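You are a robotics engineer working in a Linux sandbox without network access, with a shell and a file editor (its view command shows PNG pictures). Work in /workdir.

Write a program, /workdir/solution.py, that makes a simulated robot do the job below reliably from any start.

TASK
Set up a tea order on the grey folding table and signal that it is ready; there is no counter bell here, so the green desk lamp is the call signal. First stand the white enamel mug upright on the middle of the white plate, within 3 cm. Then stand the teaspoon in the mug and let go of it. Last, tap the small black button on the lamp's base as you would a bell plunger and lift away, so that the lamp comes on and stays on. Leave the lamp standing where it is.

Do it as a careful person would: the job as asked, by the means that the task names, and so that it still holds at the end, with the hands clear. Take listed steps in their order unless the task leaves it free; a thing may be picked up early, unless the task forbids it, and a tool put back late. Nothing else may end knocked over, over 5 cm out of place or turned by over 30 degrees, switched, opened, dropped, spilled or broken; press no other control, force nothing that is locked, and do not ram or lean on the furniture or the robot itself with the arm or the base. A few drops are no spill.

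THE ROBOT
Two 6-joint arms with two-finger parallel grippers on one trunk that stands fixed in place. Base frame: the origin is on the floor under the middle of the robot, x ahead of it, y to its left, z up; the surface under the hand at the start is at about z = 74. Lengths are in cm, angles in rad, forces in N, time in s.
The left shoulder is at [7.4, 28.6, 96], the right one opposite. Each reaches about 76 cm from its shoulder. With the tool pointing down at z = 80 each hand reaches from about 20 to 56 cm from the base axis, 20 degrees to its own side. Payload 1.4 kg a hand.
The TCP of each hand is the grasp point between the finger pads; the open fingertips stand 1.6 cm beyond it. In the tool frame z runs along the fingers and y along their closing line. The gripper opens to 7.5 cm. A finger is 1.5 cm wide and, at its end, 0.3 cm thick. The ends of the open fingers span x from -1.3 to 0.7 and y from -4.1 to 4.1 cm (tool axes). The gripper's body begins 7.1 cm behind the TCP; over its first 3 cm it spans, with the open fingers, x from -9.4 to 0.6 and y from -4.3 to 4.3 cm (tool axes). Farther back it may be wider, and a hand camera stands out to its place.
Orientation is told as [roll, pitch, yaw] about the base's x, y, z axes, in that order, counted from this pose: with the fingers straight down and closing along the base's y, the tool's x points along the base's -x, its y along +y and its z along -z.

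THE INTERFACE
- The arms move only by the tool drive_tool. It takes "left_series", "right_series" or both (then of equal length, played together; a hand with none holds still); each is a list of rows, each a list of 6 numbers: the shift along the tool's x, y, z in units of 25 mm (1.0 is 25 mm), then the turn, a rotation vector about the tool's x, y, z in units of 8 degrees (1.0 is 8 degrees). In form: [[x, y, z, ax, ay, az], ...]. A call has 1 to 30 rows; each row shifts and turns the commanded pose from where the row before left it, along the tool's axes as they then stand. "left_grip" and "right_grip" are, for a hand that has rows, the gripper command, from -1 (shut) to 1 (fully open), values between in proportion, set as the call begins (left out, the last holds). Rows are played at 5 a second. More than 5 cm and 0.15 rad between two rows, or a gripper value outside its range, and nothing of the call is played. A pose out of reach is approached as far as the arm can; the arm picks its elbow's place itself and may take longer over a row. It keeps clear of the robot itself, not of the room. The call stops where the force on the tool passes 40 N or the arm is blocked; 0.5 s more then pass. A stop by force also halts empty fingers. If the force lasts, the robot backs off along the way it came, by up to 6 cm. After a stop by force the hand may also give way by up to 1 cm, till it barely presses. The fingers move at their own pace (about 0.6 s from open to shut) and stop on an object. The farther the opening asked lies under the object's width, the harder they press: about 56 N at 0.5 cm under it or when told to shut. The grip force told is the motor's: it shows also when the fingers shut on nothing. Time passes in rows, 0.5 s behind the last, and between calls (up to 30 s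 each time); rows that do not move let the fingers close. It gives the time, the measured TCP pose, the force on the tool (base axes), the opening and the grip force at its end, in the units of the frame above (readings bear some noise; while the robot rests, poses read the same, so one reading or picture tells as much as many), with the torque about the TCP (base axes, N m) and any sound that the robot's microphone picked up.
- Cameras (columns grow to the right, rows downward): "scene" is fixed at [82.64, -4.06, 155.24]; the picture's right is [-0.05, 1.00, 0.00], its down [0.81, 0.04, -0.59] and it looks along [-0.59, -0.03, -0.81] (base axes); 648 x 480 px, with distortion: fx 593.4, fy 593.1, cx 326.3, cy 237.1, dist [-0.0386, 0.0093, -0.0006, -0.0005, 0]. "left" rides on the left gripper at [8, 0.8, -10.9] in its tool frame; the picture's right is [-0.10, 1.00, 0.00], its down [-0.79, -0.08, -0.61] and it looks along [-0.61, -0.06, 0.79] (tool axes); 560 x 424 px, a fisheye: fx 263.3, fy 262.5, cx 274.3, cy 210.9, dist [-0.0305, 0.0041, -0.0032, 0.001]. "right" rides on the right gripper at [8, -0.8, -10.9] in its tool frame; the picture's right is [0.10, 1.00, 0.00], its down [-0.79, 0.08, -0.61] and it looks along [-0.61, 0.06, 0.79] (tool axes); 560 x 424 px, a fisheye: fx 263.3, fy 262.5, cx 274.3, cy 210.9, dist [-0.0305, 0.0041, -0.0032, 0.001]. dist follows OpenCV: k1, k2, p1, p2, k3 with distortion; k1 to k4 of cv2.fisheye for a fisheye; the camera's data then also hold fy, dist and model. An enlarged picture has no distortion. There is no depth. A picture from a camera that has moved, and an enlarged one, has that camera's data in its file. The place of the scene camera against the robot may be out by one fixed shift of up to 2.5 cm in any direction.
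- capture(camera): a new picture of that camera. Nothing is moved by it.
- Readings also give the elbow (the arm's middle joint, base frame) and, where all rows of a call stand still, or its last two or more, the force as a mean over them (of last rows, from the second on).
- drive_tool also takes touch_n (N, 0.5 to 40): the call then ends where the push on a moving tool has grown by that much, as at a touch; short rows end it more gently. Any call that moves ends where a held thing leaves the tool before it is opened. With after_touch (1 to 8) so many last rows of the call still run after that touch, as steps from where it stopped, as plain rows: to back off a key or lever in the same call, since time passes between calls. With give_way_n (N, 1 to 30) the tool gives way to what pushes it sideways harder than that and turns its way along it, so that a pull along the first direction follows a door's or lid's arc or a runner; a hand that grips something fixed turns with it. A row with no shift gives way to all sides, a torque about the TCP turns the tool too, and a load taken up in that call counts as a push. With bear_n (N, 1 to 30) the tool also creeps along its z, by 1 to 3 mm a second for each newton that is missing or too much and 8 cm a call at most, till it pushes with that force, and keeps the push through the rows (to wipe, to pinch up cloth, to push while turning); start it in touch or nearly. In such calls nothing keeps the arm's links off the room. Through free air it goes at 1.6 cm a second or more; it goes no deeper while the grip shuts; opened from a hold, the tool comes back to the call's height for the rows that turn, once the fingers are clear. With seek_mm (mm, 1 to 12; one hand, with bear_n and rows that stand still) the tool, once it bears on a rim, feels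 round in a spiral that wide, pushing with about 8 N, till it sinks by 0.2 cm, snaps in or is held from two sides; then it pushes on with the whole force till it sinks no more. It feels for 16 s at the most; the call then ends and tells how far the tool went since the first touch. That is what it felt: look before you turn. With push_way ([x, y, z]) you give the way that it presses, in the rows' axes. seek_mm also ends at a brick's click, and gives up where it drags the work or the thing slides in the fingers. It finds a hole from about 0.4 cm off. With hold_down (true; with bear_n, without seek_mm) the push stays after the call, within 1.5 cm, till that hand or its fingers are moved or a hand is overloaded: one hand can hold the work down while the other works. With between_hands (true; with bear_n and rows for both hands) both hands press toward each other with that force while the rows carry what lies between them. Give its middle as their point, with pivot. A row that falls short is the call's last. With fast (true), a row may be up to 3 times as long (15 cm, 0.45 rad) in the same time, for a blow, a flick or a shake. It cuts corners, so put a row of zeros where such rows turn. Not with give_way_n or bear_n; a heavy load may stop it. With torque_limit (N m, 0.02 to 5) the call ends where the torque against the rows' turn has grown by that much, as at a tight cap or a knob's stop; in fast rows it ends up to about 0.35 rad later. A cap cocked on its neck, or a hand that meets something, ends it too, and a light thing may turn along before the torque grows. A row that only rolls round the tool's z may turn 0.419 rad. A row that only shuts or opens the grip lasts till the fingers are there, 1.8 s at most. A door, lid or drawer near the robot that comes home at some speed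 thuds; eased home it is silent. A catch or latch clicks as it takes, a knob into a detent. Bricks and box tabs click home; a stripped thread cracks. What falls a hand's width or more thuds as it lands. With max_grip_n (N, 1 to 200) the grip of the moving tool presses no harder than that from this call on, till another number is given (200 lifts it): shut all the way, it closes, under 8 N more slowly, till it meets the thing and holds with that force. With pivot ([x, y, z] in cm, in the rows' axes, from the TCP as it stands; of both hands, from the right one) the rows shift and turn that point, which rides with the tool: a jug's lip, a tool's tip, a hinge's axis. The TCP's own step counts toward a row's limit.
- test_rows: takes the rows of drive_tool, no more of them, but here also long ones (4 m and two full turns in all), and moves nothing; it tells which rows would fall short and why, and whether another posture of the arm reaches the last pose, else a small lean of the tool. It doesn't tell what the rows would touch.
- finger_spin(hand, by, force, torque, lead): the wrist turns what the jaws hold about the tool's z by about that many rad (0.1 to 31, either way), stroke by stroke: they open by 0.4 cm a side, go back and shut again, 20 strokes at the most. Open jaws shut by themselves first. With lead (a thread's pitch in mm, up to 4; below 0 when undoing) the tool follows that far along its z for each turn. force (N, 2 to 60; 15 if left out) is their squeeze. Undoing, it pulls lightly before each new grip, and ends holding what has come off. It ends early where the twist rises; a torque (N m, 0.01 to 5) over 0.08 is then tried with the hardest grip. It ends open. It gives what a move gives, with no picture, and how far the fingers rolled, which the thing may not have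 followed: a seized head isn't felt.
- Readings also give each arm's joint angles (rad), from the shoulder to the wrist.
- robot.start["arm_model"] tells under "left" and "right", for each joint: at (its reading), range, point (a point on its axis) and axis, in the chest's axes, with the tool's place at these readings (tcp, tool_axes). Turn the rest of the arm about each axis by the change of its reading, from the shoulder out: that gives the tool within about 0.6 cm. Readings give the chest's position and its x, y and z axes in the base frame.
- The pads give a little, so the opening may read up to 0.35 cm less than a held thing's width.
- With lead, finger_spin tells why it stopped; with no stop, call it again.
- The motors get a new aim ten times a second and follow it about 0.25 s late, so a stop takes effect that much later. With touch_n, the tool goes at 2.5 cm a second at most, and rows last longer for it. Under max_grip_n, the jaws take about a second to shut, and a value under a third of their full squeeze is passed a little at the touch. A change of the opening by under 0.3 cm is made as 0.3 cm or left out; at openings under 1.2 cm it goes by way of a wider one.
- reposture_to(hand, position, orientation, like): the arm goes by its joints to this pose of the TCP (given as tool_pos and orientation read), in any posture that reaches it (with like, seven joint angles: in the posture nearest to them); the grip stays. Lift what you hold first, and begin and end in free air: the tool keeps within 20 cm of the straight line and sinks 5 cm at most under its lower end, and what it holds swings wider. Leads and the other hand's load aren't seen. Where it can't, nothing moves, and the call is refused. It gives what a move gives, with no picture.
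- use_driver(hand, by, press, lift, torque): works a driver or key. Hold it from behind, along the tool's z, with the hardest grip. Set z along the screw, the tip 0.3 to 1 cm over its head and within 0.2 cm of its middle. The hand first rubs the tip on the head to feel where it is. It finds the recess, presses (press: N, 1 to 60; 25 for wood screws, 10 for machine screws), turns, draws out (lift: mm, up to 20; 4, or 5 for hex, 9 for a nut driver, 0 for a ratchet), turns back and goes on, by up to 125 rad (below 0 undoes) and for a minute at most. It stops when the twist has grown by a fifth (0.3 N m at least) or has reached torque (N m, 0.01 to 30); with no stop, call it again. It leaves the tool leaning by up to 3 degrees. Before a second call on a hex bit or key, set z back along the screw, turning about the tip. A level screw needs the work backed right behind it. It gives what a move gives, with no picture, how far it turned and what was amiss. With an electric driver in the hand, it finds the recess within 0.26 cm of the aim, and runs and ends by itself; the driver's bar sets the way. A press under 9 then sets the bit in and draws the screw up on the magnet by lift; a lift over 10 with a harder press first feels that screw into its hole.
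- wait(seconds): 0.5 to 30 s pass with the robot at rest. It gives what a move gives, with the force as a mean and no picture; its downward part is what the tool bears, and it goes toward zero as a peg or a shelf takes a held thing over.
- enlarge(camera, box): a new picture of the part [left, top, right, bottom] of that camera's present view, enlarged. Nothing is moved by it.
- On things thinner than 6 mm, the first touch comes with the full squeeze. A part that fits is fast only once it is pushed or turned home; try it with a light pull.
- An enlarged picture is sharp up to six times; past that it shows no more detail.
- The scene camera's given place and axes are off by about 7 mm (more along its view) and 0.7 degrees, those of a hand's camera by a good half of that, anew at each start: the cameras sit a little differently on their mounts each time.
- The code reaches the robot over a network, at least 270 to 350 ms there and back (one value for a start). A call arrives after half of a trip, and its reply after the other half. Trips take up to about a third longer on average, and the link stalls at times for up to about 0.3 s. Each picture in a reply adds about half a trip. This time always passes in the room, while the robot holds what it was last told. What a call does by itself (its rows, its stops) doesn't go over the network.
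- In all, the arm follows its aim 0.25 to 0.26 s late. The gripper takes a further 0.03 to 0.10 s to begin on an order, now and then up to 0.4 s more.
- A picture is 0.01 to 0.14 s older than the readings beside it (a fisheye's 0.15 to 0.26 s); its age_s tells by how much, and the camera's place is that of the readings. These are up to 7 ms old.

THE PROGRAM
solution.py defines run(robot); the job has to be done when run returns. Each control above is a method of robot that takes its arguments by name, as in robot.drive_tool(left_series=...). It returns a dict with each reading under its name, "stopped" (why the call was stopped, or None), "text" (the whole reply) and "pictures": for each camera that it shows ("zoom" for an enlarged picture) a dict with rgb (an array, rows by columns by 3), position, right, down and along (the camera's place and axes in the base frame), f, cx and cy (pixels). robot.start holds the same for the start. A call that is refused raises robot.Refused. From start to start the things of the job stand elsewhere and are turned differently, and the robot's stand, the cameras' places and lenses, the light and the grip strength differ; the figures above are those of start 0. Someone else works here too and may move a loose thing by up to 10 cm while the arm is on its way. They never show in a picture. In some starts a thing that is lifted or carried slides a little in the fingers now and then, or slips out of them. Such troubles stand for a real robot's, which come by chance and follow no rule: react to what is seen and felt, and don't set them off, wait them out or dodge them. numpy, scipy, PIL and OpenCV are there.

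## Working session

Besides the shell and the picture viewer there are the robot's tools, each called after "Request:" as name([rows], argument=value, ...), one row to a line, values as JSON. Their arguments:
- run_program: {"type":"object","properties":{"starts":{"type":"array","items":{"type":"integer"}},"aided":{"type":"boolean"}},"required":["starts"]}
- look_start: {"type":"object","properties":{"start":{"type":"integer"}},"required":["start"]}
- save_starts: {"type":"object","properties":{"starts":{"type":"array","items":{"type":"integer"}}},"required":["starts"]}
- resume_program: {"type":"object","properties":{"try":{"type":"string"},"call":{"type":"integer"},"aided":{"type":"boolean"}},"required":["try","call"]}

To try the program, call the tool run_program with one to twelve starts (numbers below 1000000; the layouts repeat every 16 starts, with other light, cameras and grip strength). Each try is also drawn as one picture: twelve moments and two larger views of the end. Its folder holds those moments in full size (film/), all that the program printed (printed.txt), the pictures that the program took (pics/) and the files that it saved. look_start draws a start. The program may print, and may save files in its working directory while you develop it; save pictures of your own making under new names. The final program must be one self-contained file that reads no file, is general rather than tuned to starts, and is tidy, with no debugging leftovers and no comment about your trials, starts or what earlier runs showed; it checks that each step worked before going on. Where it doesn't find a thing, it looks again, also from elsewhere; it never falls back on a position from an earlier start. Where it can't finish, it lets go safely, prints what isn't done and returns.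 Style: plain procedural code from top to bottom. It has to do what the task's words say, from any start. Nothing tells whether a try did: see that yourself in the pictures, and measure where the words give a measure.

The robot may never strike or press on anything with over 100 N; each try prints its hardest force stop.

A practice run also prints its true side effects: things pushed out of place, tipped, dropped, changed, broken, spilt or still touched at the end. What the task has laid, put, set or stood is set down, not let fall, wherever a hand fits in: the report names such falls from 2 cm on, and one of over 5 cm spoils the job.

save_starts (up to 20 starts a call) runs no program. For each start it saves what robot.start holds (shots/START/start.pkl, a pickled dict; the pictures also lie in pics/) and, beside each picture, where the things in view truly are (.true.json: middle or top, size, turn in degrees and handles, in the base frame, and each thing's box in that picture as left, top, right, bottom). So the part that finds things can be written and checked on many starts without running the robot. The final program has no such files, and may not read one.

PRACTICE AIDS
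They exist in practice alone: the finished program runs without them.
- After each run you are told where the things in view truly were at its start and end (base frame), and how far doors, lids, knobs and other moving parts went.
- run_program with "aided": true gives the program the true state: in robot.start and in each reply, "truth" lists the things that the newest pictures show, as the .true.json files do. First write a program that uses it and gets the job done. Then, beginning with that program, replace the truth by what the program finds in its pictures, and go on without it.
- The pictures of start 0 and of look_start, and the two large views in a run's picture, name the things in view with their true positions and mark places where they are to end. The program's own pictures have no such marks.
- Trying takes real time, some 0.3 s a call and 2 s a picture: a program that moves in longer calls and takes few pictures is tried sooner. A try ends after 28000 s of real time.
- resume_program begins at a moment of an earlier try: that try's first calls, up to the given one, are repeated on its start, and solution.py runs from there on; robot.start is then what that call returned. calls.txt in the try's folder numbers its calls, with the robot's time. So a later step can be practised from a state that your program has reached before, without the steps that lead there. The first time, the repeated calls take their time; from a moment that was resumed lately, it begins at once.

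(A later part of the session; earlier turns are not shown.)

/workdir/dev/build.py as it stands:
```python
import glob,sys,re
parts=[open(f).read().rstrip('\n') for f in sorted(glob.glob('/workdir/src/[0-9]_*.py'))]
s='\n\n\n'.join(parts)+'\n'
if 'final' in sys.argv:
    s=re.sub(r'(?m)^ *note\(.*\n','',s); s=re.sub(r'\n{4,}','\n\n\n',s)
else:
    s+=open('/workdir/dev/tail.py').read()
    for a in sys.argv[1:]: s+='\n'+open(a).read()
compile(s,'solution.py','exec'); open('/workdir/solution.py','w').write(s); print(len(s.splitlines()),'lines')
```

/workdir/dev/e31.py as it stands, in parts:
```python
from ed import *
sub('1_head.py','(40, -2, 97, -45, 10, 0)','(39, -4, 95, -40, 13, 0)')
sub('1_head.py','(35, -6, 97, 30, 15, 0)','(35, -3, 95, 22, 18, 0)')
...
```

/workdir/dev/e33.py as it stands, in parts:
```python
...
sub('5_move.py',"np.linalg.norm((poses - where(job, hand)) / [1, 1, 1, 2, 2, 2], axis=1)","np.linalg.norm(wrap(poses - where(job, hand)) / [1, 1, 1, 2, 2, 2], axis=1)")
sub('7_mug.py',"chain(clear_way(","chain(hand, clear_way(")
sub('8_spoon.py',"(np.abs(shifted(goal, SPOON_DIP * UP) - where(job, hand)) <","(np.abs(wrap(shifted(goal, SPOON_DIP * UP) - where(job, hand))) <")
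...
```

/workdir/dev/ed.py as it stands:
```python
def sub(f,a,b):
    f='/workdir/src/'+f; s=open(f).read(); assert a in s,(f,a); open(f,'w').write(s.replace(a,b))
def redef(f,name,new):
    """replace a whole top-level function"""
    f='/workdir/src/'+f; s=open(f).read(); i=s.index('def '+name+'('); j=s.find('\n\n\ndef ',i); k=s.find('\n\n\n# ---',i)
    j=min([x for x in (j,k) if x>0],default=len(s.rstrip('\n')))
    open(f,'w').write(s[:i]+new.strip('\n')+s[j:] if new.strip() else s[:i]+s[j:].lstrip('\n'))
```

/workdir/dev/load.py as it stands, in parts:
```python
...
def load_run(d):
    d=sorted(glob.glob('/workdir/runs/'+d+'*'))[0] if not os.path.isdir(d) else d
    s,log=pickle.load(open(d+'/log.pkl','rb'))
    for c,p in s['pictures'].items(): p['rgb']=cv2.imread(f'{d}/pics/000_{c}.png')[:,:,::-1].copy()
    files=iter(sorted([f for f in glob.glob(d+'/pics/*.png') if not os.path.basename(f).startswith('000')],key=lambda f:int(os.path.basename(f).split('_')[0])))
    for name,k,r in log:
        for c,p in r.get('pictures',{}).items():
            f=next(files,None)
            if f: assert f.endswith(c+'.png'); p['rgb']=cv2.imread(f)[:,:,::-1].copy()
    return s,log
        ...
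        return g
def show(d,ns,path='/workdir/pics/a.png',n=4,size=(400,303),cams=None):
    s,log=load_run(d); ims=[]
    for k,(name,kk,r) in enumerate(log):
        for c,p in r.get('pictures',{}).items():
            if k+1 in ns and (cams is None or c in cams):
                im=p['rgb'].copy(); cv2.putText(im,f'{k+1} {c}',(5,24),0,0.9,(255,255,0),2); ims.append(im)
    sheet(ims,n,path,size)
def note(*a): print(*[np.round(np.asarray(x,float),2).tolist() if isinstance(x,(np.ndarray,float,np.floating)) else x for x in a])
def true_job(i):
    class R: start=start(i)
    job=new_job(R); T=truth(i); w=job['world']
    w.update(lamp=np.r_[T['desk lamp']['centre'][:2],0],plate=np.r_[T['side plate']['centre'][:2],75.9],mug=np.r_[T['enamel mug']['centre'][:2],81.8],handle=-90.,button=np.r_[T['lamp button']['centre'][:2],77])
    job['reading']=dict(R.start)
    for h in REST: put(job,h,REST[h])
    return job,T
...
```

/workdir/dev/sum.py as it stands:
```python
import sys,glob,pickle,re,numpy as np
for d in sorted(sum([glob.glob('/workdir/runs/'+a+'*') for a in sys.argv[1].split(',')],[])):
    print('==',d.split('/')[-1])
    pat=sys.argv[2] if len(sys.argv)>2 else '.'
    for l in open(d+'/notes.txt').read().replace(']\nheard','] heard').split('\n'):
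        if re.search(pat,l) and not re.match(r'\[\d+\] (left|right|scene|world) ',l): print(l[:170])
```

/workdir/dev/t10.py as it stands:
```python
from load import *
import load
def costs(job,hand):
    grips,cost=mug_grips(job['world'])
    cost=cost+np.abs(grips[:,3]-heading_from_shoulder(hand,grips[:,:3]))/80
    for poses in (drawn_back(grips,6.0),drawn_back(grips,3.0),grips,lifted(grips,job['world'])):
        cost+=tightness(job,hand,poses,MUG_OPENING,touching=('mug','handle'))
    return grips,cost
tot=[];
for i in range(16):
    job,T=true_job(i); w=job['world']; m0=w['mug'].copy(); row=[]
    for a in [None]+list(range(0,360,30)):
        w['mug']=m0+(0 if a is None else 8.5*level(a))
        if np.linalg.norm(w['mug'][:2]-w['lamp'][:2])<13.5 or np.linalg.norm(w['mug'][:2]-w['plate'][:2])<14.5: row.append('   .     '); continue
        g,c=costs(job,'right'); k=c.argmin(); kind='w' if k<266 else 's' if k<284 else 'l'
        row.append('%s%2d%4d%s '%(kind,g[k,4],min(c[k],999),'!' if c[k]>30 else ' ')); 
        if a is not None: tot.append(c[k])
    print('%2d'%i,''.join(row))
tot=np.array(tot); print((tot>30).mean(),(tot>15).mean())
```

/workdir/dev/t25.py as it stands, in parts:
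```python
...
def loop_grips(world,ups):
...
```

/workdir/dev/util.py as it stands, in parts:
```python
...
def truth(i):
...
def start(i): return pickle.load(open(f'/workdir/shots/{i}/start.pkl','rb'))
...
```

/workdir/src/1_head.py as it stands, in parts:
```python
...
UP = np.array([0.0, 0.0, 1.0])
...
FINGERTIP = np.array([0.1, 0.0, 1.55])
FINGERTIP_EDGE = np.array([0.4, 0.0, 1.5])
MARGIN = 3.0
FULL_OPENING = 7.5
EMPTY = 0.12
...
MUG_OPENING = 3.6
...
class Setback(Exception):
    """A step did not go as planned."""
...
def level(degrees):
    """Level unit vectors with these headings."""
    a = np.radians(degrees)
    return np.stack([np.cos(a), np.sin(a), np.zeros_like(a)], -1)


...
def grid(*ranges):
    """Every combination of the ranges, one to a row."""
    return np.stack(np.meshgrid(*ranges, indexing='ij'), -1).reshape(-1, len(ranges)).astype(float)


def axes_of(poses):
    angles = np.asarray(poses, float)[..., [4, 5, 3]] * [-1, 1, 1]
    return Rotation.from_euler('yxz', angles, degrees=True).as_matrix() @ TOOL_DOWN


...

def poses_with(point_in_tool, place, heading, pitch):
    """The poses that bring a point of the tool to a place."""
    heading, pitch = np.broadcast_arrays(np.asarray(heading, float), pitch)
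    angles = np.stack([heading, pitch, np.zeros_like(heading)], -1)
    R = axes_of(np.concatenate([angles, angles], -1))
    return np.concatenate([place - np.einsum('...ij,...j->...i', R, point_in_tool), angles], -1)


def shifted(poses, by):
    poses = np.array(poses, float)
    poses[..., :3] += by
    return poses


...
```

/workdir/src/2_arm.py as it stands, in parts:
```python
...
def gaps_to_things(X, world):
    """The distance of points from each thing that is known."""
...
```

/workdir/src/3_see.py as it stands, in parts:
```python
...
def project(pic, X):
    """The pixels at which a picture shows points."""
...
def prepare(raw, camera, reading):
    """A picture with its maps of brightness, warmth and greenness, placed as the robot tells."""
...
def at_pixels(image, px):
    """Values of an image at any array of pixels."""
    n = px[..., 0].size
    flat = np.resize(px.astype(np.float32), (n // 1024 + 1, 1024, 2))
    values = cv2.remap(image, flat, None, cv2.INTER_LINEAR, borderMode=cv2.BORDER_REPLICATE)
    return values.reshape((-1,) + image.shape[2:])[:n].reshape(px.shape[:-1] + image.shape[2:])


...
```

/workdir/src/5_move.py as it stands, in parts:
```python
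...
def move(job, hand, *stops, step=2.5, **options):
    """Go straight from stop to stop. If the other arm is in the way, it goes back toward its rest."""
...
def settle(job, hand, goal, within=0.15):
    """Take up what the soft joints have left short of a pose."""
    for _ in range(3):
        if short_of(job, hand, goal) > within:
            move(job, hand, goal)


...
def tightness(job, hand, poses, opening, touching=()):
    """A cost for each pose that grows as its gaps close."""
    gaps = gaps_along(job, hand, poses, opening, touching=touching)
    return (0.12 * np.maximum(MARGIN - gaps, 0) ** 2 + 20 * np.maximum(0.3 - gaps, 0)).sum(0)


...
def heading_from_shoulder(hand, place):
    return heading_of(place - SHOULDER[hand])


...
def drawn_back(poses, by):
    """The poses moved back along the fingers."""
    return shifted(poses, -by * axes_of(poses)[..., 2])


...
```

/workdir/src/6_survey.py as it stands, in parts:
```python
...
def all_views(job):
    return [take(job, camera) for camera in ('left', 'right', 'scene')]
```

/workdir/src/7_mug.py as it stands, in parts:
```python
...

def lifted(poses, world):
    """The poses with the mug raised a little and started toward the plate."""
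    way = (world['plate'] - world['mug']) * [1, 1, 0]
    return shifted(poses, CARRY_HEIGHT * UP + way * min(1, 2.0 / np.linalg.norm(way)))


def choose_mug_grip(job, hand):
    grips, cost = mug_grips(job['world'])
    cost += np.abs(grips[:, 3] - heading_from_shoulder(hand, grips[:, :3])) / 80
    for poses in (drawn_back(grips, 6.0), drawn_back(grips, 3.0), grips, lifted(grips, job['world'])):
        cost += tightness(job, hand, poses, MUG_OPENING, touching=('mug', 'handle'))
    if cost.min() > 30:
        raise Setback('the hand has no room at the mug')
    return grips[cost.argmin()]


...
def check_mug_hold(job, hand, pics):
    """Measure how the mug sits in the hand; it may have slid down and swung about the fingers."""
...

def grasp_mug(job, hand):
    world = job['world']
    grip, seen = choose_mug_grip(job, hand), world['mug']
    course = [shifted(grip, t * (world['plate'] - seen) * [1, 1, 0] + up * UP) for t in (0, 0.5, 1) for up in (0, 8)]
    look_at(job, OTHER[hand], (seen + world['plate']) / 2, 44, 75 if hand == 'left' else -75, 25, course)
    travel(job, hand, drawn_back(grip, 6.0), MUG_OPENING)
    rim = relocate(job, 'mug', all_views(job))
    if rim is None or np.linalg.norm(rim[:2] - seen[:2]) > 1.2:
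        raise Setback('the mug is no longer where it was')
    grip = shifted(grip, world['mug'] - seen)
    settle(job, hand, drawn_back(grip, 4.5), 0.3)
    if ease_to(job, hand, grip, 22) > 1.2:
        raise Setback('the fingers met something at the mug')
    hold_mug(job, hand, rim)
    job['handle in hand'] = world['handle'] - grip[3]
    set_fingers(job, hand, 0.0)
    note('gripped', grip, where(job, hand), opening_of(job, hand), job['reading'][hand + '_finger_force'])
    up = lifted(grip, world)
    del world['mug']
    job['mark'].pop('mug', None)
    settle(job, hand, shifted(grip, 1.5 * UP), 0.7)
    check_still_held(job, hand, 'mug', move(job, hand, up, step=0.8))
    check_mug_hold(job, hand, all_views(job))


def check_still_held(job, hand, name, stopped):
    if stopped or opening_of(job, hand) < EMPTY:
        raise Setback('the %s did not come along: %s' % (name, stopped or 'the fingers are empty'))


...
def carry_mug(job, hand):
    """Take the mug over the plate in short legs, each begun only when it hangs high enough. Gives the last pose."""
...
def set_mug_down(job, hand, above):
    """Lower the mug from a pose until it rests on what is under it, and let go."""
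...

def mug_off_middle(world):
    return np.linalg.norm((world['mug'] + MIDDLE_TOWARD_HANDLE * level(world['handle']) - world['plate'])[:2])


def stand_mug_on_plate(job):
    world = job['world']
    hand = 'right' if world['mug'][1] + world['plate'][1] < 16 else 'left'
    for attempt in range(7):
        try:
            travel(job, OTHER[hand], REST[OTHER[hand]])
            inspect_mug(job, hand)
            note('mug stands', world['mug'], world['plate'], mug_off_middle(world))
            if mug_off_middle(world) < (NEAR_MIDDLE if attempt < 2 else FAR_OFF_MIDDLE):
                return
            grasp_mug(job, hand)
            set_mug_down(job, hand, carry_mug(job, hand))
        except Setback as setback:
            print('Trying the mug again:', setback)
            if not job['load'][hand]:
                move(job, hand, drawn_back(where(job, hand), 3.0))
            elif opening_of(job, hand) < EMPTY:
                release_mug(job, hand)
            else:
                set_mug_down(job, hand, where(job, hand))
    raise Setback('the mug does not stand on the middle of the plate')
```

View /workdir/runs/020_start61/film.png

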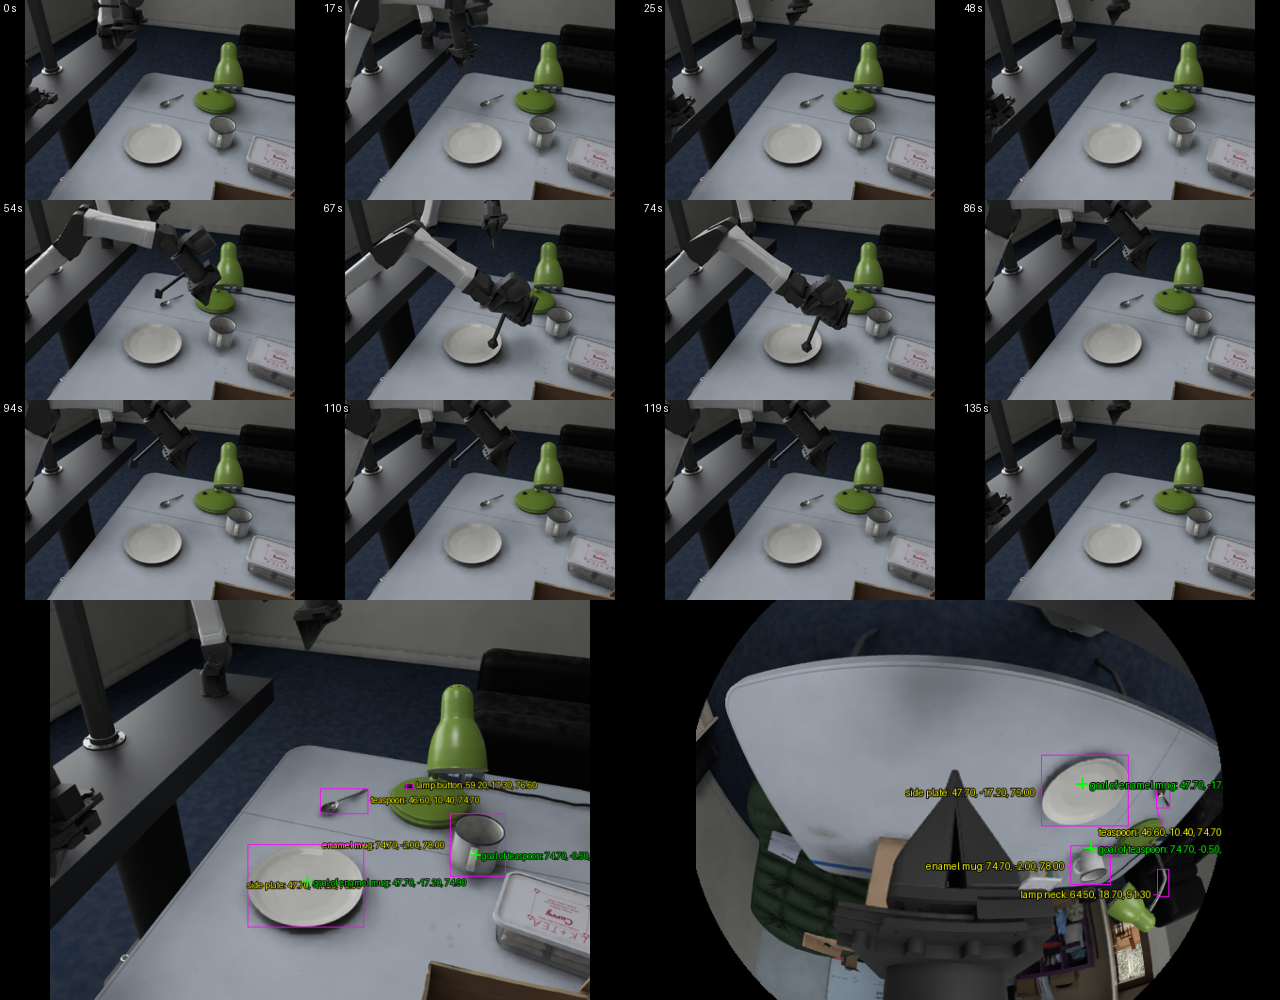

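```bash
cd /workdir && python3 dev/t10.py; python3 dev/t25.py; python3 dev/sum.py 020_start61 | head -8; head -40 runs/020_start61/calls.txt | tail -16 | cut -c1-100
```

```text
 0 w10   0  w30   1  w30   1  w20   1  w10   0  w10   0     .        .        .     w10   0  w10   0  w10   0  w20   0  
 1 w20   0  w40   2  w50   2  s50   2  s40   1  w20   1  w10   0  w10   0  w10   0  w10   0  w10   0  w20   1  w30   1  
 2 w10   0  w30   1  s50   2  s40   1  s40   1  w10   0     .        .     w10   0  w10   0  w10   0  w10   0  w10   0  
 3 w50   2  w60   4  w60  23  w60  54! s60  51! s50   2  s40   1     .        .     w20   0  w30   1  w40   1  w50   2  
 4 w20   0  w50   2  w40   2  w40   1  w30   1  w20   0  w10   0  w10   0  w10   0  w10   0  w20   0  w30   1  w40   1  
 5 w20   0  w40   1  w40   1  w40   2  w20   1     .        .        .        .     w10   0  w20   0  w30   1  w40   1  
 6 s50   2  w60  51! w60 297!    .        .        .        .     w20   1  w10   1  w10   0  w40   2  w50   2  w60   3  
 7 w10   0  w30   1  w30   1  w20   0  w10   0  w10   0     .     w10   0  w10   0  w10   0  w10   0  w10   0  w20   0  
 8 w10   0  w30   1  w40   2  w40   2  w20   1  w10   0     .     w10   0  w10   0  w10   0  w10   0  w20   0  w30   1  
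 9 w20   0  w40   1  w40   2  w40   1  w20   1  w10   0     .        .        .     w10   0  w10   0  w20   0  w30   1  
10 w10   0  w30   1  w30   1  w40   2  w10   0  w10   0  w10   0  w10   0  w10   0  w10   0  w10   0  w20   0  w30   1  
11 w20   0  w40   1  w40   1  w30   1  w20   1  w10   0     .        .     w10   0  w10   0  w10   0  w30   1  w30   1  
12 s40   2  w60  22  w60 244!    .        .        .        .     w10   0  w10   0  w10   0  w20   1  w50   2  w60   3  
13 w50   3  w60 482! w60 575! w60 304! w60 121! w60  13  w50   2  w30   1  w30   1  w30   1  w40   1  w60   3  w60  79! 
14 s40   2  w60  36! w60 220!    .        .        .        .     w10   0  w10   0  w10   0  w20   1  w50   2  w60   3  
15 w10   0  w20   0  w20   0  w20   0  w10   0  w10   0  w10   0  w10   0  w10   0  w10   0  w10   0  w10   0  w20   0  
0.07407407407407407 0.08641975308641975
3 [71. -4.] old  22 |   0 p50 t  0 f-1 |   3 p90 t 15 f-1 |   2 p90 t  0 f-1 |   1 p90 t  0 f 1
3 [68. -1.] old  25 |   2 p50 t 15 f-1 |   5 p90 t 15 f 1 |   2 p90 t 15 f 1 |   1 p90 t 15 f 1
3 [64. -0.] old  27 |   2 p55 t 15 f-1 |   3 p90 t 15 f-1 |   1 p80 t 15 f 1 |   1 p90 t 15 f 1
3 [73. -2.] old  49 |   1 p55 t 15 f-1 |   5 p90 t  0 f-1 |   2 p90 t  0 f-1 |   1 p90 t  0 f 1
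3 [70.  1.] old 152 |   4 p55 t 25 f-1 |  41 p90 t 15 f 1 |  20 p90 t 15 f 1 |   1 p90 t  0 f 1
3 [64.  3.] old  70 |  10 p55 t 25 f-1 |  16 p85 t  0 f-1 |   1 p85 t 15 f 1 |   1 p90 t 15 f 1
6 [68. -5.] old  33 |   2 p60 t 15 f-1 |   4 p90 t 15 f 1 |   2 p90 t 15 f 1 |   1 p80 t  0 f 1
6 [67. -1.] old 232 |  30 p65 t 25 f-1 |   4 p80 t  0 f 1 |   1 p70 t  0 f 1 |   1 p85 t  0 f 1
6 [71. -5.] old  59 |   2 p60 t 15 f-1 |  36 p90 t  0 f-1 |   8 p90 t  0 f 1 |   1 p90 t  0 f 1
6 [70.  0.] old 350 |  88 p70 t 25 f-1 |   4 p80 t  0 f 1 |   2 p75 t  0 f 1 |   1 p90 t  0 f 1
12 [67. -5.] old  31 |   2 p60 t 15 f-1 |   2 p90 t 15 f 1 |   1 p90 t 15 f 1 |   1 p90 t 15 f 1
12 [66. -2.] old 220 |  12 p65 t 25 f-1 |   4 p80 t  0 f 1 |   1 p70 t  0 f 1 |   1 p90 t 15 f 1
12 [70. -5.] old  32 |   2 p60 t 15 f-1 |  27 p90 t 15 f 1 |   3 p85 t  0 f 1 |   1 p90 t  0 f 1
12 [69. -0.] old 309 |  69 p65 t 25 f-1 |   4 p80 t  0 f 1 |   2 p90 t 15 f 1 |   1 p90 t  0 f 1
13 [77. -8.] old 171 |   3 p65 t  0 f-1 |   1 p90 t 15 f 1 |   1 p65 t  0 f 1 |   1 p90 t 15 f 1
13 [76. -4.] old 221 |   3 p65 t  0 f-1 |   2 p90 t 15 f-1 |   2 p90 t  0 f-1 |   1 p90 t  0 f 1
13 [73. -2.] old 120 |   1 p60 t  0 f-1 |   4 p90 t 15 f 1 |   2 p90 t 15 f 1 |   1 p90 t  0 f 1
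13 [70. -1.] old  55 |   1 p55 t  0 f-1 |   3 p90 t 15 f-1 |   1 p85 t 15 f 1 |   1 p90 t 15 f 1
13 [ 78. -13.] old 196 |   3 p65 t  0 f-1 |   1 p90 t  0 f-1 |   1 p65 t  0 f 1 |   1 p90 t 15 f 1
13 [80. -8.] old 862 | 108 p70 t 15 f-1 |   1 p90 t 15 f 1 |   1 p90 t 15 f 1 |   1 p90 t 15 f 1
13 [78. -3.] old 990 | 100 p70 t 15 f-1 |  20 p90 t 15 f 1 |   4 p85 t  0 f 1 |   1 p90 t  0 f 1
13 [75.  1.] old 621 |   5 p65 t 15 f-1 |  38 p90 t 15 f 1 |   3 p85 t  0 f 1 |   1 p90 t  0 f 1
13 [70.  2.] old 197 |   5 p55 t 25 f-1 |   5 p75 t  0 f 1 |   1 p65 t  0 f 1 |   1 p65 t  0 f 1
14 [68. -6.] old  23 |   2 p60 t 15 f-1 |   2 p90 t 15 f 1 |   1 p90 t 15 f 1 |   1 p90 t 15 f 1
14 [67. -3.] old 183 |   9 p65 t 25 f-1 |   4 p90 t 15 f 1 |   1 p90 t 15 f 1 |   1 p90 t 15 f 1
14 [71. -6.] old  25 |   2 p55 t 15 f-1 |  30 p90 t  0 f-1 |   2 p90 t  0 f 1 |   0 p90 t  0 f 1
14 [69. -1.] old 270 |  57 p65 t 25 f-1 |   4 p80 t  0 f 1 |   2 p70 t  0 f 1 |   1 p90 t  0 f 1
== 020_start61
[28] empty mug shows 0.12
[28] mug stands [70.6, -7.07, 81.75] [48.55, -16.68, 75.9] 23.8
[28] watch [0.0, 15.0, 10.0] 1.15 5.51
[35] mug rim [4.85, 7.35, -0.16, -0.03, 0.02] [0.47, 0.47, 0.29]
[43] empty mug shows 0.41
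[43] mug stands [75.65, 0.44, 81.75] [48.58, -16.62, 75.9] 31.63
[50] empty mug shows 0.53
25 53.6 s drive_tool
26 53.9 s capture
27 55.8 s drive_tool
28 56.1 s capture
29 61.1 s drive_tool
30 61.4 s capture
31 64.0 s drive_tool
32 65.8 s drive_tool
33 66.0 s capture
34 66.5 s capture
35 66.9 s capture
36 69.1 s drive_tool
37 73.3 s drive_tool
38 73.6 s capture
39 76.8 s drive_tool
40 78.6 s drive_tool<sys>:0: UserWarning: Gimbal lock detected. Setting third angle to zero since it is not possible to uniquely determine all angles.
```

```bash
cd /workdir && cat > dev/t30.py <<'E'
from load import *
ims=[]
for i in (3,6,12,13,14,1):
    s=start(i); pic=prepare(s['pictures']['scene'],'scene',s)
    steps=np.arange(-160,161)*0.25
    X=(grid(steps,steps,[0])+[62,-8,74]).reshape(len(steps),len(steps),3)
    im=at_pixels(s['pictures']['scene']['rgb'].astype(np.float32),project(pic,X)).astype(np.uint8).copy()
    for x in range(30,101,10): cv2.line(im,(0,int((x-62)*4+160)),(320,int((x-62)*4+160)),(255,255,0),1); cv2.putText(im,str(x),(0,int((x-62)*4+158)),0,0.35,(255,0,0))
    for y in range(-40,31,10): cv2.line(im,(int((y+8)*4+160),0),(int((y+8)*4+160),320),(255,255,0),1); cv2.putText(im,str(y),(int((y+8)*4+160),10),0,0.35,(255,0,0))
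    ims.append(im); print(i,{k:v['centre'][:2] for k,v in truth(i).items()})
sheet(ims,3,'/workdir/pics/a.png',(480,480))
E
python3 dev/t30.py
```

```text
3 {'enamel mug': [64.5, -7.45], 'side plate': [44.8, -12.8], 'teaspoon': [36.1, 5.5], 'lamp button': [54.2, 17.3], 'lamp gooseneck': [60.7, 13.2], 'lamp neck': [59.5, 18.7], 'lamp shade': [62.7, 6.4], 'desk lamp': [59.2, 15.3]}
6 {'enamel mug': [61.3, -4.8500000000000005], 'side plate': [35.9, -16.4], 'teaspoon': [30.2, 21.9], 'lamp button': [54.2, 12.3], 'lamp gooseneck': [60.7, 8.2], 'lamp neck': [59.5, 13.7], 'lamp shade': [62.7, 1.4], 'desk lamp': [59.2, 10.3]}
12 {'enamel mug': [59.9, -5.45], 'side plate': [33.2, -13.5], 'teaspoon': [38.3, 17.9], 'lamp button': [54.2, 12.3], 'lamp neck': [59.5, 13.7], 'lamp shade': [62.7, 1.4], 'desk lamp': [59.2, 10.3], 'packet of labels': [60.8, 23.6]}
13 {'enamel mug': [69.7, -7.8500000000000005], 'side plate': [47.7, -17.2], 'teaspoon': [46.6, 10.4], 'lamp button': [59.2, 17.3], 'lamp gooseneck': [65.7, 13.2], 'lamp neck': [64.5, 18.7], 'lamp shade': [67.7, 6.4], 'desk lamp': [64.2, 15.3]}
14 {'enamel mug': [60.6, -6.05], 'side plate': [34.9, -7.9], 'teaspoon': [45.8, 13.8], 'lamp button': [54.2, 12.3], 'lamp neck': [59.5, 13.7], 'lamp gooseneck': [60.7, 8.2], 'lamp shade': [62.7, 1.4], 'desk lamp': [59.2, 10.3], 'packet of labels': [60.8, 23.6]}
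1 {'enamel mug': [56.9, -5.95], 'side plate': [32.6, 5.2], 'teaspoon': [32.4, 24.4], 'lamp button': [54.2, 22.3], 'lamp neck': [59.5, 23.7], 'lamp gooseneck': [60.7, 18.2], 'lamp shade': [62.7, 11.4], 'desk lamp': [59.2, 20.3], 'packet of labels': [60.8, 33.6]}
```

View /workdir/pics/a.png

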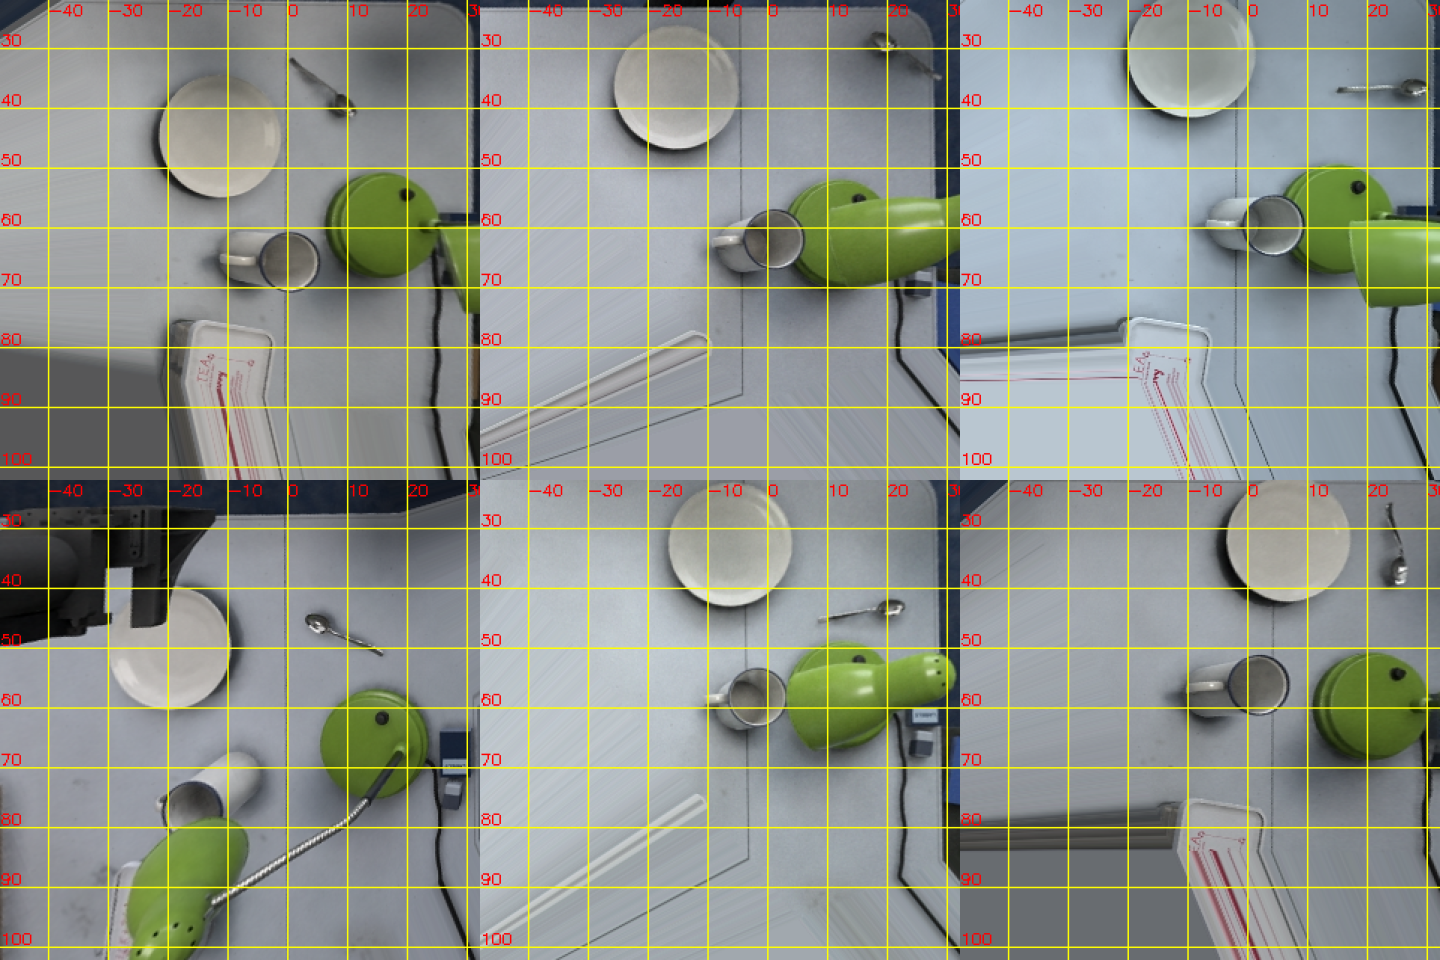

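```bash
cd /workdir && python3 - <<'E'
import sys; sys.path.insert(0,'dev')
from ed import *
redef('1_head.py','poses_with','''
def poses_with(point_in_tool, place, heading, pitch, roll=0.0):
    """The poses that bring a point of the tool to a place."""
    angles = np.stack(np.broadcast_arrays(np.asarray(heading, float), pitch, roll), -1)
    R = axes_of(np.concatenate([angles, angles], -1))
    return np.concatenate([place - np.einsum('...ij,...j->...i', R, point_in_tool), angles], -1)
''')
sub('1_head.py',"FINGERTIP_EDGE = np.array([0.4, 0.0, 1.5])\n","FINGERTIP_EDGE = np.array([0.4, 0.0, 1.5])\nFINGER_PAD = np.array([-0.3, 0.0, 0.3])\n")
sub('7_mug.py',"def lifted(poses, world):",'''def loop_grips(world):
    """Poses that reach in nearly level and pinch the top of the handle with one finger through it."""
    turned, roll = grid([-20, -10, 0, 10, 20], [-80, -70, 70, 80]).T
    place = world['mug'] + 5.4 * level(world['handle']) - 0.7 * UP
    poses = poses_with(FINGER_PAD, place, world['handle'] + turned, 0, roll)
    return poses, np.abs(turned) / 10 + (80 - np.abs(roll)) / 10


def lifted(poses, world):''')
redef('7_mug.py','choose_mug_grip','''
def choose_mug_grip(job, hand, kind):
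    """The best grip of a kind, and its cost."""
    grips, cost = kind(job['world'])
    cost += np.abs(grips[:, 3] - heading_from_shoulder(hand, grips[:, :3])) / 80
    for poses in (drawn_back(grips, 6.0), drawn_back(grips, 3.0), grips, lifted(grips, job['world'])):
        cost += tightness(job, hand, poses, MUG_OPENING, touching=('mug', 'handle'))
    return grips[cost.argmin()], cost.min()


def choose_nearer_place(job, hand, grip):
    """The shift that takes the mug to a free place where it is easy to grip from above."""
    world = job['world']
    distance, turned = grid([5, 8, 11, 14, 17], [-30, 0, 30]).T
    shifts = -distance[:, None] * level(heading_from_shoulder(hand, world['mug']) + turned)
    cost = distance / 8 + tightness(job, hand, shifted(np.tile(grip, (len(shifts), 1)), shifts), MUG_OPENING, ('mug', 'handle'))
    gaps = gaps_to_things(world['mug'] + shifts - 6.5 * UP, world)
    cost += 5 * np.maximum(7.0 - np.minimum(gaps['plate'], gaps['foot']), 0)
    cost += [choose_mug_grip(dict(job, world=dict(world, mug=world['mug'] + by)), hand, mug_grips)[1] for by in shifts]
    note('nearer', shifts[cost.argmin()], cost.min())
    return shifts[cost.argmin()]
''')
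sub('7_mug.py',"""def grasp_mug(job, hand):
    world = job['world']
    grip, seen = choose_mug_grip(job, hand), world['mug']
""","""def grasp_mug(job, hand, grip):
    \"\"\"Close the fingers on the mug and lift it just off the table. Gives the pose in which it was gripped.\"\"\"
    world, seen = job['world'], job['world']['mug']
""")
s=open('src/7_mug.py').read()
a=s.index("    up = lifted(grip, world)"); b=s.index("def check_still_held")
s=s[:a]+"""    del world['mug']
    job['mark'].pop('mug', None)
    settle(job, hand, shifted(grip, 1.5 * UP), 0.7)
    return grip


"""+s[b:]
s=s.replace("""def mug_off_middle(world):""",'''def move_mug(job, hand):
    """Take the mug to the plate or, if it stands too far off or under the lamp for that, first to a nearer place."""
    grip, cost = choose_mug_grip(job, hand, mug_grips)
    loop, loop_cost = choose_mug_grip(job, hand, loop_grips)
    note('costs', cost, loop_cost)
    if min(cost, loop_cost) > 30:
        raise Setback('the hand has no room at the mug')
    if cost < loop_cost + 6:
        up = lifted(grip, job['world']) - grip
        check_still_held(job, hand, 'mug', move(job, hand, grasp_mug(job, hand, grip) + up, step=0.8))
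        check_mug_hold(job, hand, all_views(job))
        set_mug_down(job, hand, carry_mug(job, hand))
    else:
        by = choose_nearer_place(job, hand, loop)
        above = shifted(grasp_mug(job, hand, loop), by + 2.0 * UP)
        check_still_held(job, hand, 'mug', move(job, hand, above, step=0.8))
        set_mug_down(job, hand, above)


def mug_off_middle(world):''')
s=s.replace("""            grasp_mug(job, hand)
            set_mug_down(job, hand, carry_mug(job, hand))
""","""            move_mug(job, hand)
""")
s=s.replace("for attempt in range(7):","for attempt in range(9):")
open('src/7_mug.py','w').write(s)
E
cat > dev/t31.py <<'E'
from load import *
import time
for i in (3,6,12,13,14):
    job,T=true_job(i); w=job['world']; m0=w['mug'].copy()
    for r in (7,10):
      for a in (-30,0,30,60,90):
        w['mug']=m0+r*level(a)
        if np.linalg.norm(w['mug'][:2]-w['lamp'][:2])<13.5: continue
        g,c=choose_mug_grip(job,'right',mug_grips); l,lc=choose_mug_grip(job,'right',loop_grips)
        if c<lc+6: continue
        print(i,w['mug'][:2].round(0),round(c),round(lc,1),l[3:],end=' '); choose_nearer_place(job,'right',l)
E
time python3 dev/t31.py
```

```text
3 [71. -4.] 23 1.6 [-90.   0.  80.] nearer [-8.62, -11.03, -0.0] 3.0
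3 [68. -1.] 25 1.5 [-90.   0.  80.] nearer [-2.88, -4.08, -0.0] 3.41
3 [64. -0.] 28 1.7 [-90.   0.  80.] nearer [-7.99, 0.45, -0.0] 3.43
3 [73. -2.] 50 2.1 [-90.   0.  80.] nearer [-10.4, -13.45, -0.0] 3.26
3 [70.  1.] 153 2.0 [-90.   0.  80.] nearer [-4.45, -6.65, -0.0] 3.78
3 [64.  3.] 71 1.6 [-90.   0.  80.] nearer [-6.99, -3.89, -0.0] 3.43
6 [68. -5.] 33 1.5 [-90.   0.  80.] nearer [-8.62, -11.03, -0.0] 3.13
6 [67. -1.] 232 2.0 [-90.   0.  80.] nearer [-8.02, -11.47, -0.0] 3.33
6 [71. -5.] 59 2.7 [-80.   0.  80.] nearer [-10.68, -13.22, -0.0] 3.28
6 [70.  0.] 351 2.6 [-90.   0.  80.] nearer [-9.69, -13.97, -0.0] 3.62
12 [67. -5.] 32 1.4 [-90.   0.  80.] nearer [-6.78, -8.66, -0.0] 2.78
12 [66. -2.] 221 1.7 [-90.   0.  80.] nearer [-8.02, -11.48, -0.0] 2.95
12 [70. -5.] 33 2.0 [-90.   0.  80.] nearer [-10.69, -13.21, -0.0] 3.04
12 [69. -0.] 310 2.3 [-90.   0.  80.] nearer [-9.68, -13.97, -0.0] 3.55
13 [77. -8.] 172 1.3 [-90.   0.  80.] nearer [-7.45, -8.1, -0.0] 3.13
13 [76. -4.] 221 1.5 [-90.   0.  80.] nearer [-7.04, -8.45, -0.0] 3.34
13 [73. -2.] 121 1.5 [-90.   0.  80.] nearer [-16.86, 2.14, -0.0] 3.38
13 [70. -1.] 56 1.4 [-90.   0.  80.] nearer [-16.92, 1.6, -0.0] 2.83
13 [ 78. -13.] 196 1.3 [-90.   0.  80.] nearer [-10.7, -2.54, -0.0] 3.11
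13 [80. -8.] 862 1.3 [-90.   0.  80.] nearer [-9.6, -10.19, -0.0] 3.69
13 [78. -3.] 990 1.9 [-90.   0.  80.] nearer [-10.8, -13.13, -0.0] 3.86
13 [75.  1.] 621 2.1 [-90.   0.  80.] nearer [-9.96, -13.78, -0.0] 3.89
13 [70.  2.] 198 1.4 [-90.   0.  80.] nearer [-16.97, 0.95, -0.0] 3.07
14 [68. -6.] 24 1.4 [-90.   0.  80.] nearer [-8.76, -10.92, -0.0] 2.77
14 [67. -3.] 184 1.7 [-90.   0.  80.] nearer [-8.16, -11.38, -0.0] 3.17
14 [71. -6.] 25 2.4 [-80.   0.  80.] nearer [-10.85, -13.09, -0.0] 3.16
14 [69. -1.] 271 2.1 [-90.   0.  80.] nearer [-9.85, -13.86, -0.0] 3.52
real	0m29.171s
user	0m25.706s
sys	0m2.639s
```

```bash
cd /workdir && python3 - <<'E'
import sys; sys.path.insert(0,'dev')
from ed import *
redef('7_mug.py','choose_nearer_place','''
def choose_nearer_place(job, hand, grip):
    """The shift that takes the mug to a free place where it is easy to grip from above."""
    world = job['world']
    distance, turned = grid([5, 8, 11, 14, 17], [-30, -15, 0, 15, 30]).T
    shifts = -distance[:, None] * level(heading_from_shoulder(hand, world['mug']) + turned)
    cost = distance / 5 + np.abs(turned) / 40
    cost += tightness(job, hand, grip + np.c_[shifts, 0 * shifts], MUG_OPENING, touching=('mug', 'handle'))
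    gaps = gaps_to_things(world['mug'] - 6.5 * UP + np.linspace(0.25, 1, 4)[:, None, None] * shifts, world)
    cost += (np.maximum(7.0 - np.minimum(gaps['plate'], gaps['foot']), 0) ** 2).sum(0)
    cost += [choose_mug_grip(dict(job, world=dict(world, mug=world['mug'] + by)), hand, mug_grips)[1] for by in shifts]
    note('nearer', shifts[cost.argmin()], cost.min())
    return shifts[cost.argmin()]
''')
E
python3 dev/t31.py | cut -c1-80 | awk 'NR%2'; python3 dev/build.py
```

```text
3 [71. -4.] 23 1.6 [-90.   0.  80.] nearer [-4.64, -1.87, -0.0] 4.37
3 [64. -0.] 28 1.7 [-90.   0.  80.] nearer [-4.46, -2.25, -0.0] 3.92
3 [70.  1.] 153 2.0 [-90.   0.  80.] nearer [-7.85, -1.55, -0.0] 4.94
6 [68. -5.] 33 1.5 [-90.   0.  80.] nearer [-7.42, -2.99, -0.0] 4.45
6 [71. -5.] 59 2.7 [-80.   0.  80.] nearer [-11.32, -8.24, -0.0] 4.84
12 [67. -5.] 32 1.4 [-90.   0.  80.] nearer [-10.2, -4.11, -0.0] 3.96
12 [70. -5.] 33 2.0 [-90.   0.  80.] nearer [-13.07, -5.02, -0.0] 4.32
13 [77. -8.] 172 1.3 [-90.   0.  80.] nearer [-7.63, -2.39, -0.0] 4.26
13 [73. -2.] 121 1.5 [-90.   0.  80.] nearer [-7.38, -3.1, -0.0] 4.84
13 [ 78. -13.] 196 1.3 [-90.   0.  80.] nearer [-7.78, -1.84, -0.0] 3.91
13 [78. -3.] 990 1.9 [-90.   0.  80.] nearer [-15.92, -5.97, -0.0] 5.34
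13 [70.  2.] 198 1.4 [-90.   0.  80.] nearer [-8.2, -7.33, -0.0] 5.06
14 [67. -3.] 184 1.7 [-90.   0.  80.] nearer [-6.19, -5.07, -0.0] 4.6
14 [69. -1.] 271 2.1 [-90.   0.  80.] nearer [-6.16, -5.1, -0.0] 5.21
1532 lines
```

Request:
run_program(starts=[61,51,52], aided=true)

```text
start 61: the program ran to its end; ended at 230 s after 136 calls; force stops 0; side effects: none; picture: runs/021_start61/film.png
truly, at the start (base frame, cm): enamel mug middle [69.7, -9.4, 78.0], turned -90.0 degrees; side plate middle [47.7, -17.2, 75.0], turned 18.0 degrees; teaspoon middle [46.6, 10.4, 74.7], turned -119.0 degrees; lamp button middle [59.2, 17.3, 76.6], slid to -0.0 (shut 0.0, open 0.3); lamp gooseneck middle [65.7, 13.2, 96.7], turned to -0.0 degrees (shut -70.0, open 70.0); lamp neck middle [64.5, 18.7, 91.3], turned to 0.2 degrees (shut -35.0, open 30.0); lamp shade middle [67.7, 6.4, 97.9], turned to 0.0 degrees (shut -50.0, open 40.0)
truly, at the end (base frame, cm): enamel mug middle [47.0, -17.8, 78.6], turned -89.0 degrees; side plate middle [47.7, -17.2, 75.0], turned 18.0 degrees; teaspoon middle [49.0, -17.1, 80.6], turned 160.0 degrees; lamp button middle [59.2, 17.3, 76.6], slid to -0.0 (shut 0.0, open 0.3); lamp neck middle [64.4, 18.7, 91.3], turned to 0.3 degrees (shut -35.0, open 30.0)
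truly, parts that move: lamp button slides from 0 (shut) to 3 (open) mm: -0 at the start, -0 to -0 on the way, -0 at the end; lamp gooseneck turns from -70 (shut) to 70 (open) degrees: -0 at the start, -0 to -0 on the way, -0 at the end; lamp neck turns from -35 (shut) to 30 (open) degrees: 0.2 at the start, 0.2 to 0.3 on the way, 0.3 at the end; lamp shade turns from -50 (shut) to 40 (open) degrees: 0 at the start, 0 to 0.1 on the way, 0.1 at the end
Done: mug on the plate
Done: teaspoon in the mug
Done: lamp on

start 51: the program ran to its end; ended at 303 s after 187 calls; force stops 0; side effects: none; picture: runs/021_start51/film.png
truly, at the start (base frame, cm): enamel mug middle [64.5, -9.0, 78.0], turned -90.0 degrees; side plate middle [44.8, -12.8, 75.0], turned -88.0 degrees; teaspoon middle [36.1, 5.5, 74.7], turned 46.0 degrees; lamp button middle [54.2, 17.3, 76.6], slid to -0.0 (shut 0.0, open 0.3); lamp gooseneck middle [60.7, 13.2, 96.7], turned to -0.0 degrees (shut -70.0, open 70.0); lamp neck middle [59.5, 18.7, 91.3], turned to 0.2 degrees (shut -35.0, open 30.0); lamp shade middle [62.7, 6.4, 97.9], turned to 0.0 degrees (shut -50.0, open 40.0); desk lamp middle [59.2, 15.3, 80.8], turned -90.0 degrees
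truly, at the end (base frame, cm): enamel mug middle [45.6, -13.6, 78.6], turned -89.0 degrees; side plate middle [44.8, -12.8, 75.0], turned -88.0 degrees; teaspoon middle [34.9, -9.1, 74.7], turned 74.0 degrees; lamp button middle [54.2, 17.3, 76.6], slid to -0.0 (shut 0.0, open 0.3); lamp neck middle [59.5, 18.7, 91.3], turned to 0.3 degrees (shut -35.0, open 30.0); packet of labels middle [60.8, 28.6, 74.6], turned -90.0 degrees; lamp gooseneck middle [60.7, 13.2, 96.7], turned to -0.0 degrees (shut -70.0, open 70.0)
truly, parts that move: lamp button slides from 0 (shut) to 3 (open) mm: -0 at the start, -0 to -0 on the way, -0 at the end; lamp gooseneck turns from -70 (shut) to 70 (open) degrees: -0 at the start, -0 to -0 on the way, -0 at the end; lamp neck turns from -35 (shut) to 30 (open) degrees: 0.2 at the start, 0.2 to 0.3 on the way, 0.3 at the end; lamp shade turns from -50 (shut) to 40 (open) degrees: 0 at the start, 0 to 0.1 on the way, 0.1 at the end; locking tongue turns from 0 (shut) to 60 (open) degrees: -6 at the start, -6 to -6 on the way, -6 at the end; locking tab turns from 0 (shut) to 90 (open) degrees: -0 at the start, -0 to -0 on the way, -0 at the end
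Done: mug on the plate
Trying the teaspoon again: the right hand did not arrive: stopped in row 8 (right hand): the held thing left the tool; the commanded pose is now the measured one
Trying the teaspoon again: the teaspoon cannot be brought to the mug from where it lies
Trying the teaspoon again: the teaspoon cannot be brought to the mug from where it lies
Done: teaspoon in the mug
Done: lamp on

start 52: the program ran to its end; ended at 278 s after 170 calls; force stops 0; side effects: none; picture: runs/021_start52/film.png
truly, at the start (base frame, cm): enamel mug middle [63.0, -24.6, 78.0], turned -90.0 degrees; side plate middle [35.7, -10.0, 75.0], turned 104.0 degrees; teaspoon middle [45.7, 19.8, 74.7], turned -110.0 degrees; lamp button middle [59.2, 17.3, 76.6], slid to -0.0 (shut 0.0, open 0.3); lamp gooseneck middle [65.7, 13.2, 96.7], turned to -0.0 degrees (shut -70.0, open 70.0); lamp neck middle [64.5, 18.7, 91.3], turned to 0.2 degrees (shut -35.0, open 30.0); lamp shade middle [67.7, 6.4, 97.9], turned to 0.0 degrees (shut -50.0, open 40.0); desk lamp middle [64.2, 15.3, 80.8], turned -90.0 degrees
truly, at the end (base frame, cm): enamel mug middle [35.7, -10.8, 78.6], turned -87.0 degrees; side plate middle [35.7, -10.0, 75.0], turned 104.0 degrees; teaspoon middle [37.2, -11.5, 80.9], turned 139.0 degrees; lamp button middle [59.2, 17.3, 76.6], slid to -0.0 (shut 0.0, open 0.3); lamp neck middle [64.5, 18.7, 91.3], turned to 0.3 degrees (shut -35.0, open 30.0); lamp gooseneck middle [65.7, 13.2, 96.7], turned to -0.0 degrees (shut -70.0, open 70.0); packet of labels middle [65.8, 28.6, 74.6], turned -90.0 degrees
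truly, parts that move: lamp button slides from 0 (shut) to 3 (open) mm: -0 at the start, -0 to -0 on the way, -0 at the end; lamp gooseneck turns from -70 (shut) to 70 (open) degrees: -0 at the start, -0 to -0 on the way, -0 at the end; lamp neck turns from -35 (shut) to 30 (open) degrees: 0.2 at the start, 0.2 to 0.3 on the way, 0.3 at the end; lamp shade turns from -50 (shut) to 40 (open) degrees: 0 at the start, 0 to 0.1 on the way, 0.1 at the end; locking tongue turns from 0 (shut) to 60 (open) degrees: -6 at the start, -6 to -6 on the way, -6 at the end; locking tab turns from 0 (shut) to 90 (open) degrees: -0 at the start, -0 to -0 on the way, -0 at the end
Done: mug on the plate
Trying the teaspoon again: the left hand did not arrive: stopped in row 9 (left hand): the held thing left the tool; the commanded pose is now the measured one
Done: teaspoon in the mug
Done: lamp on
```

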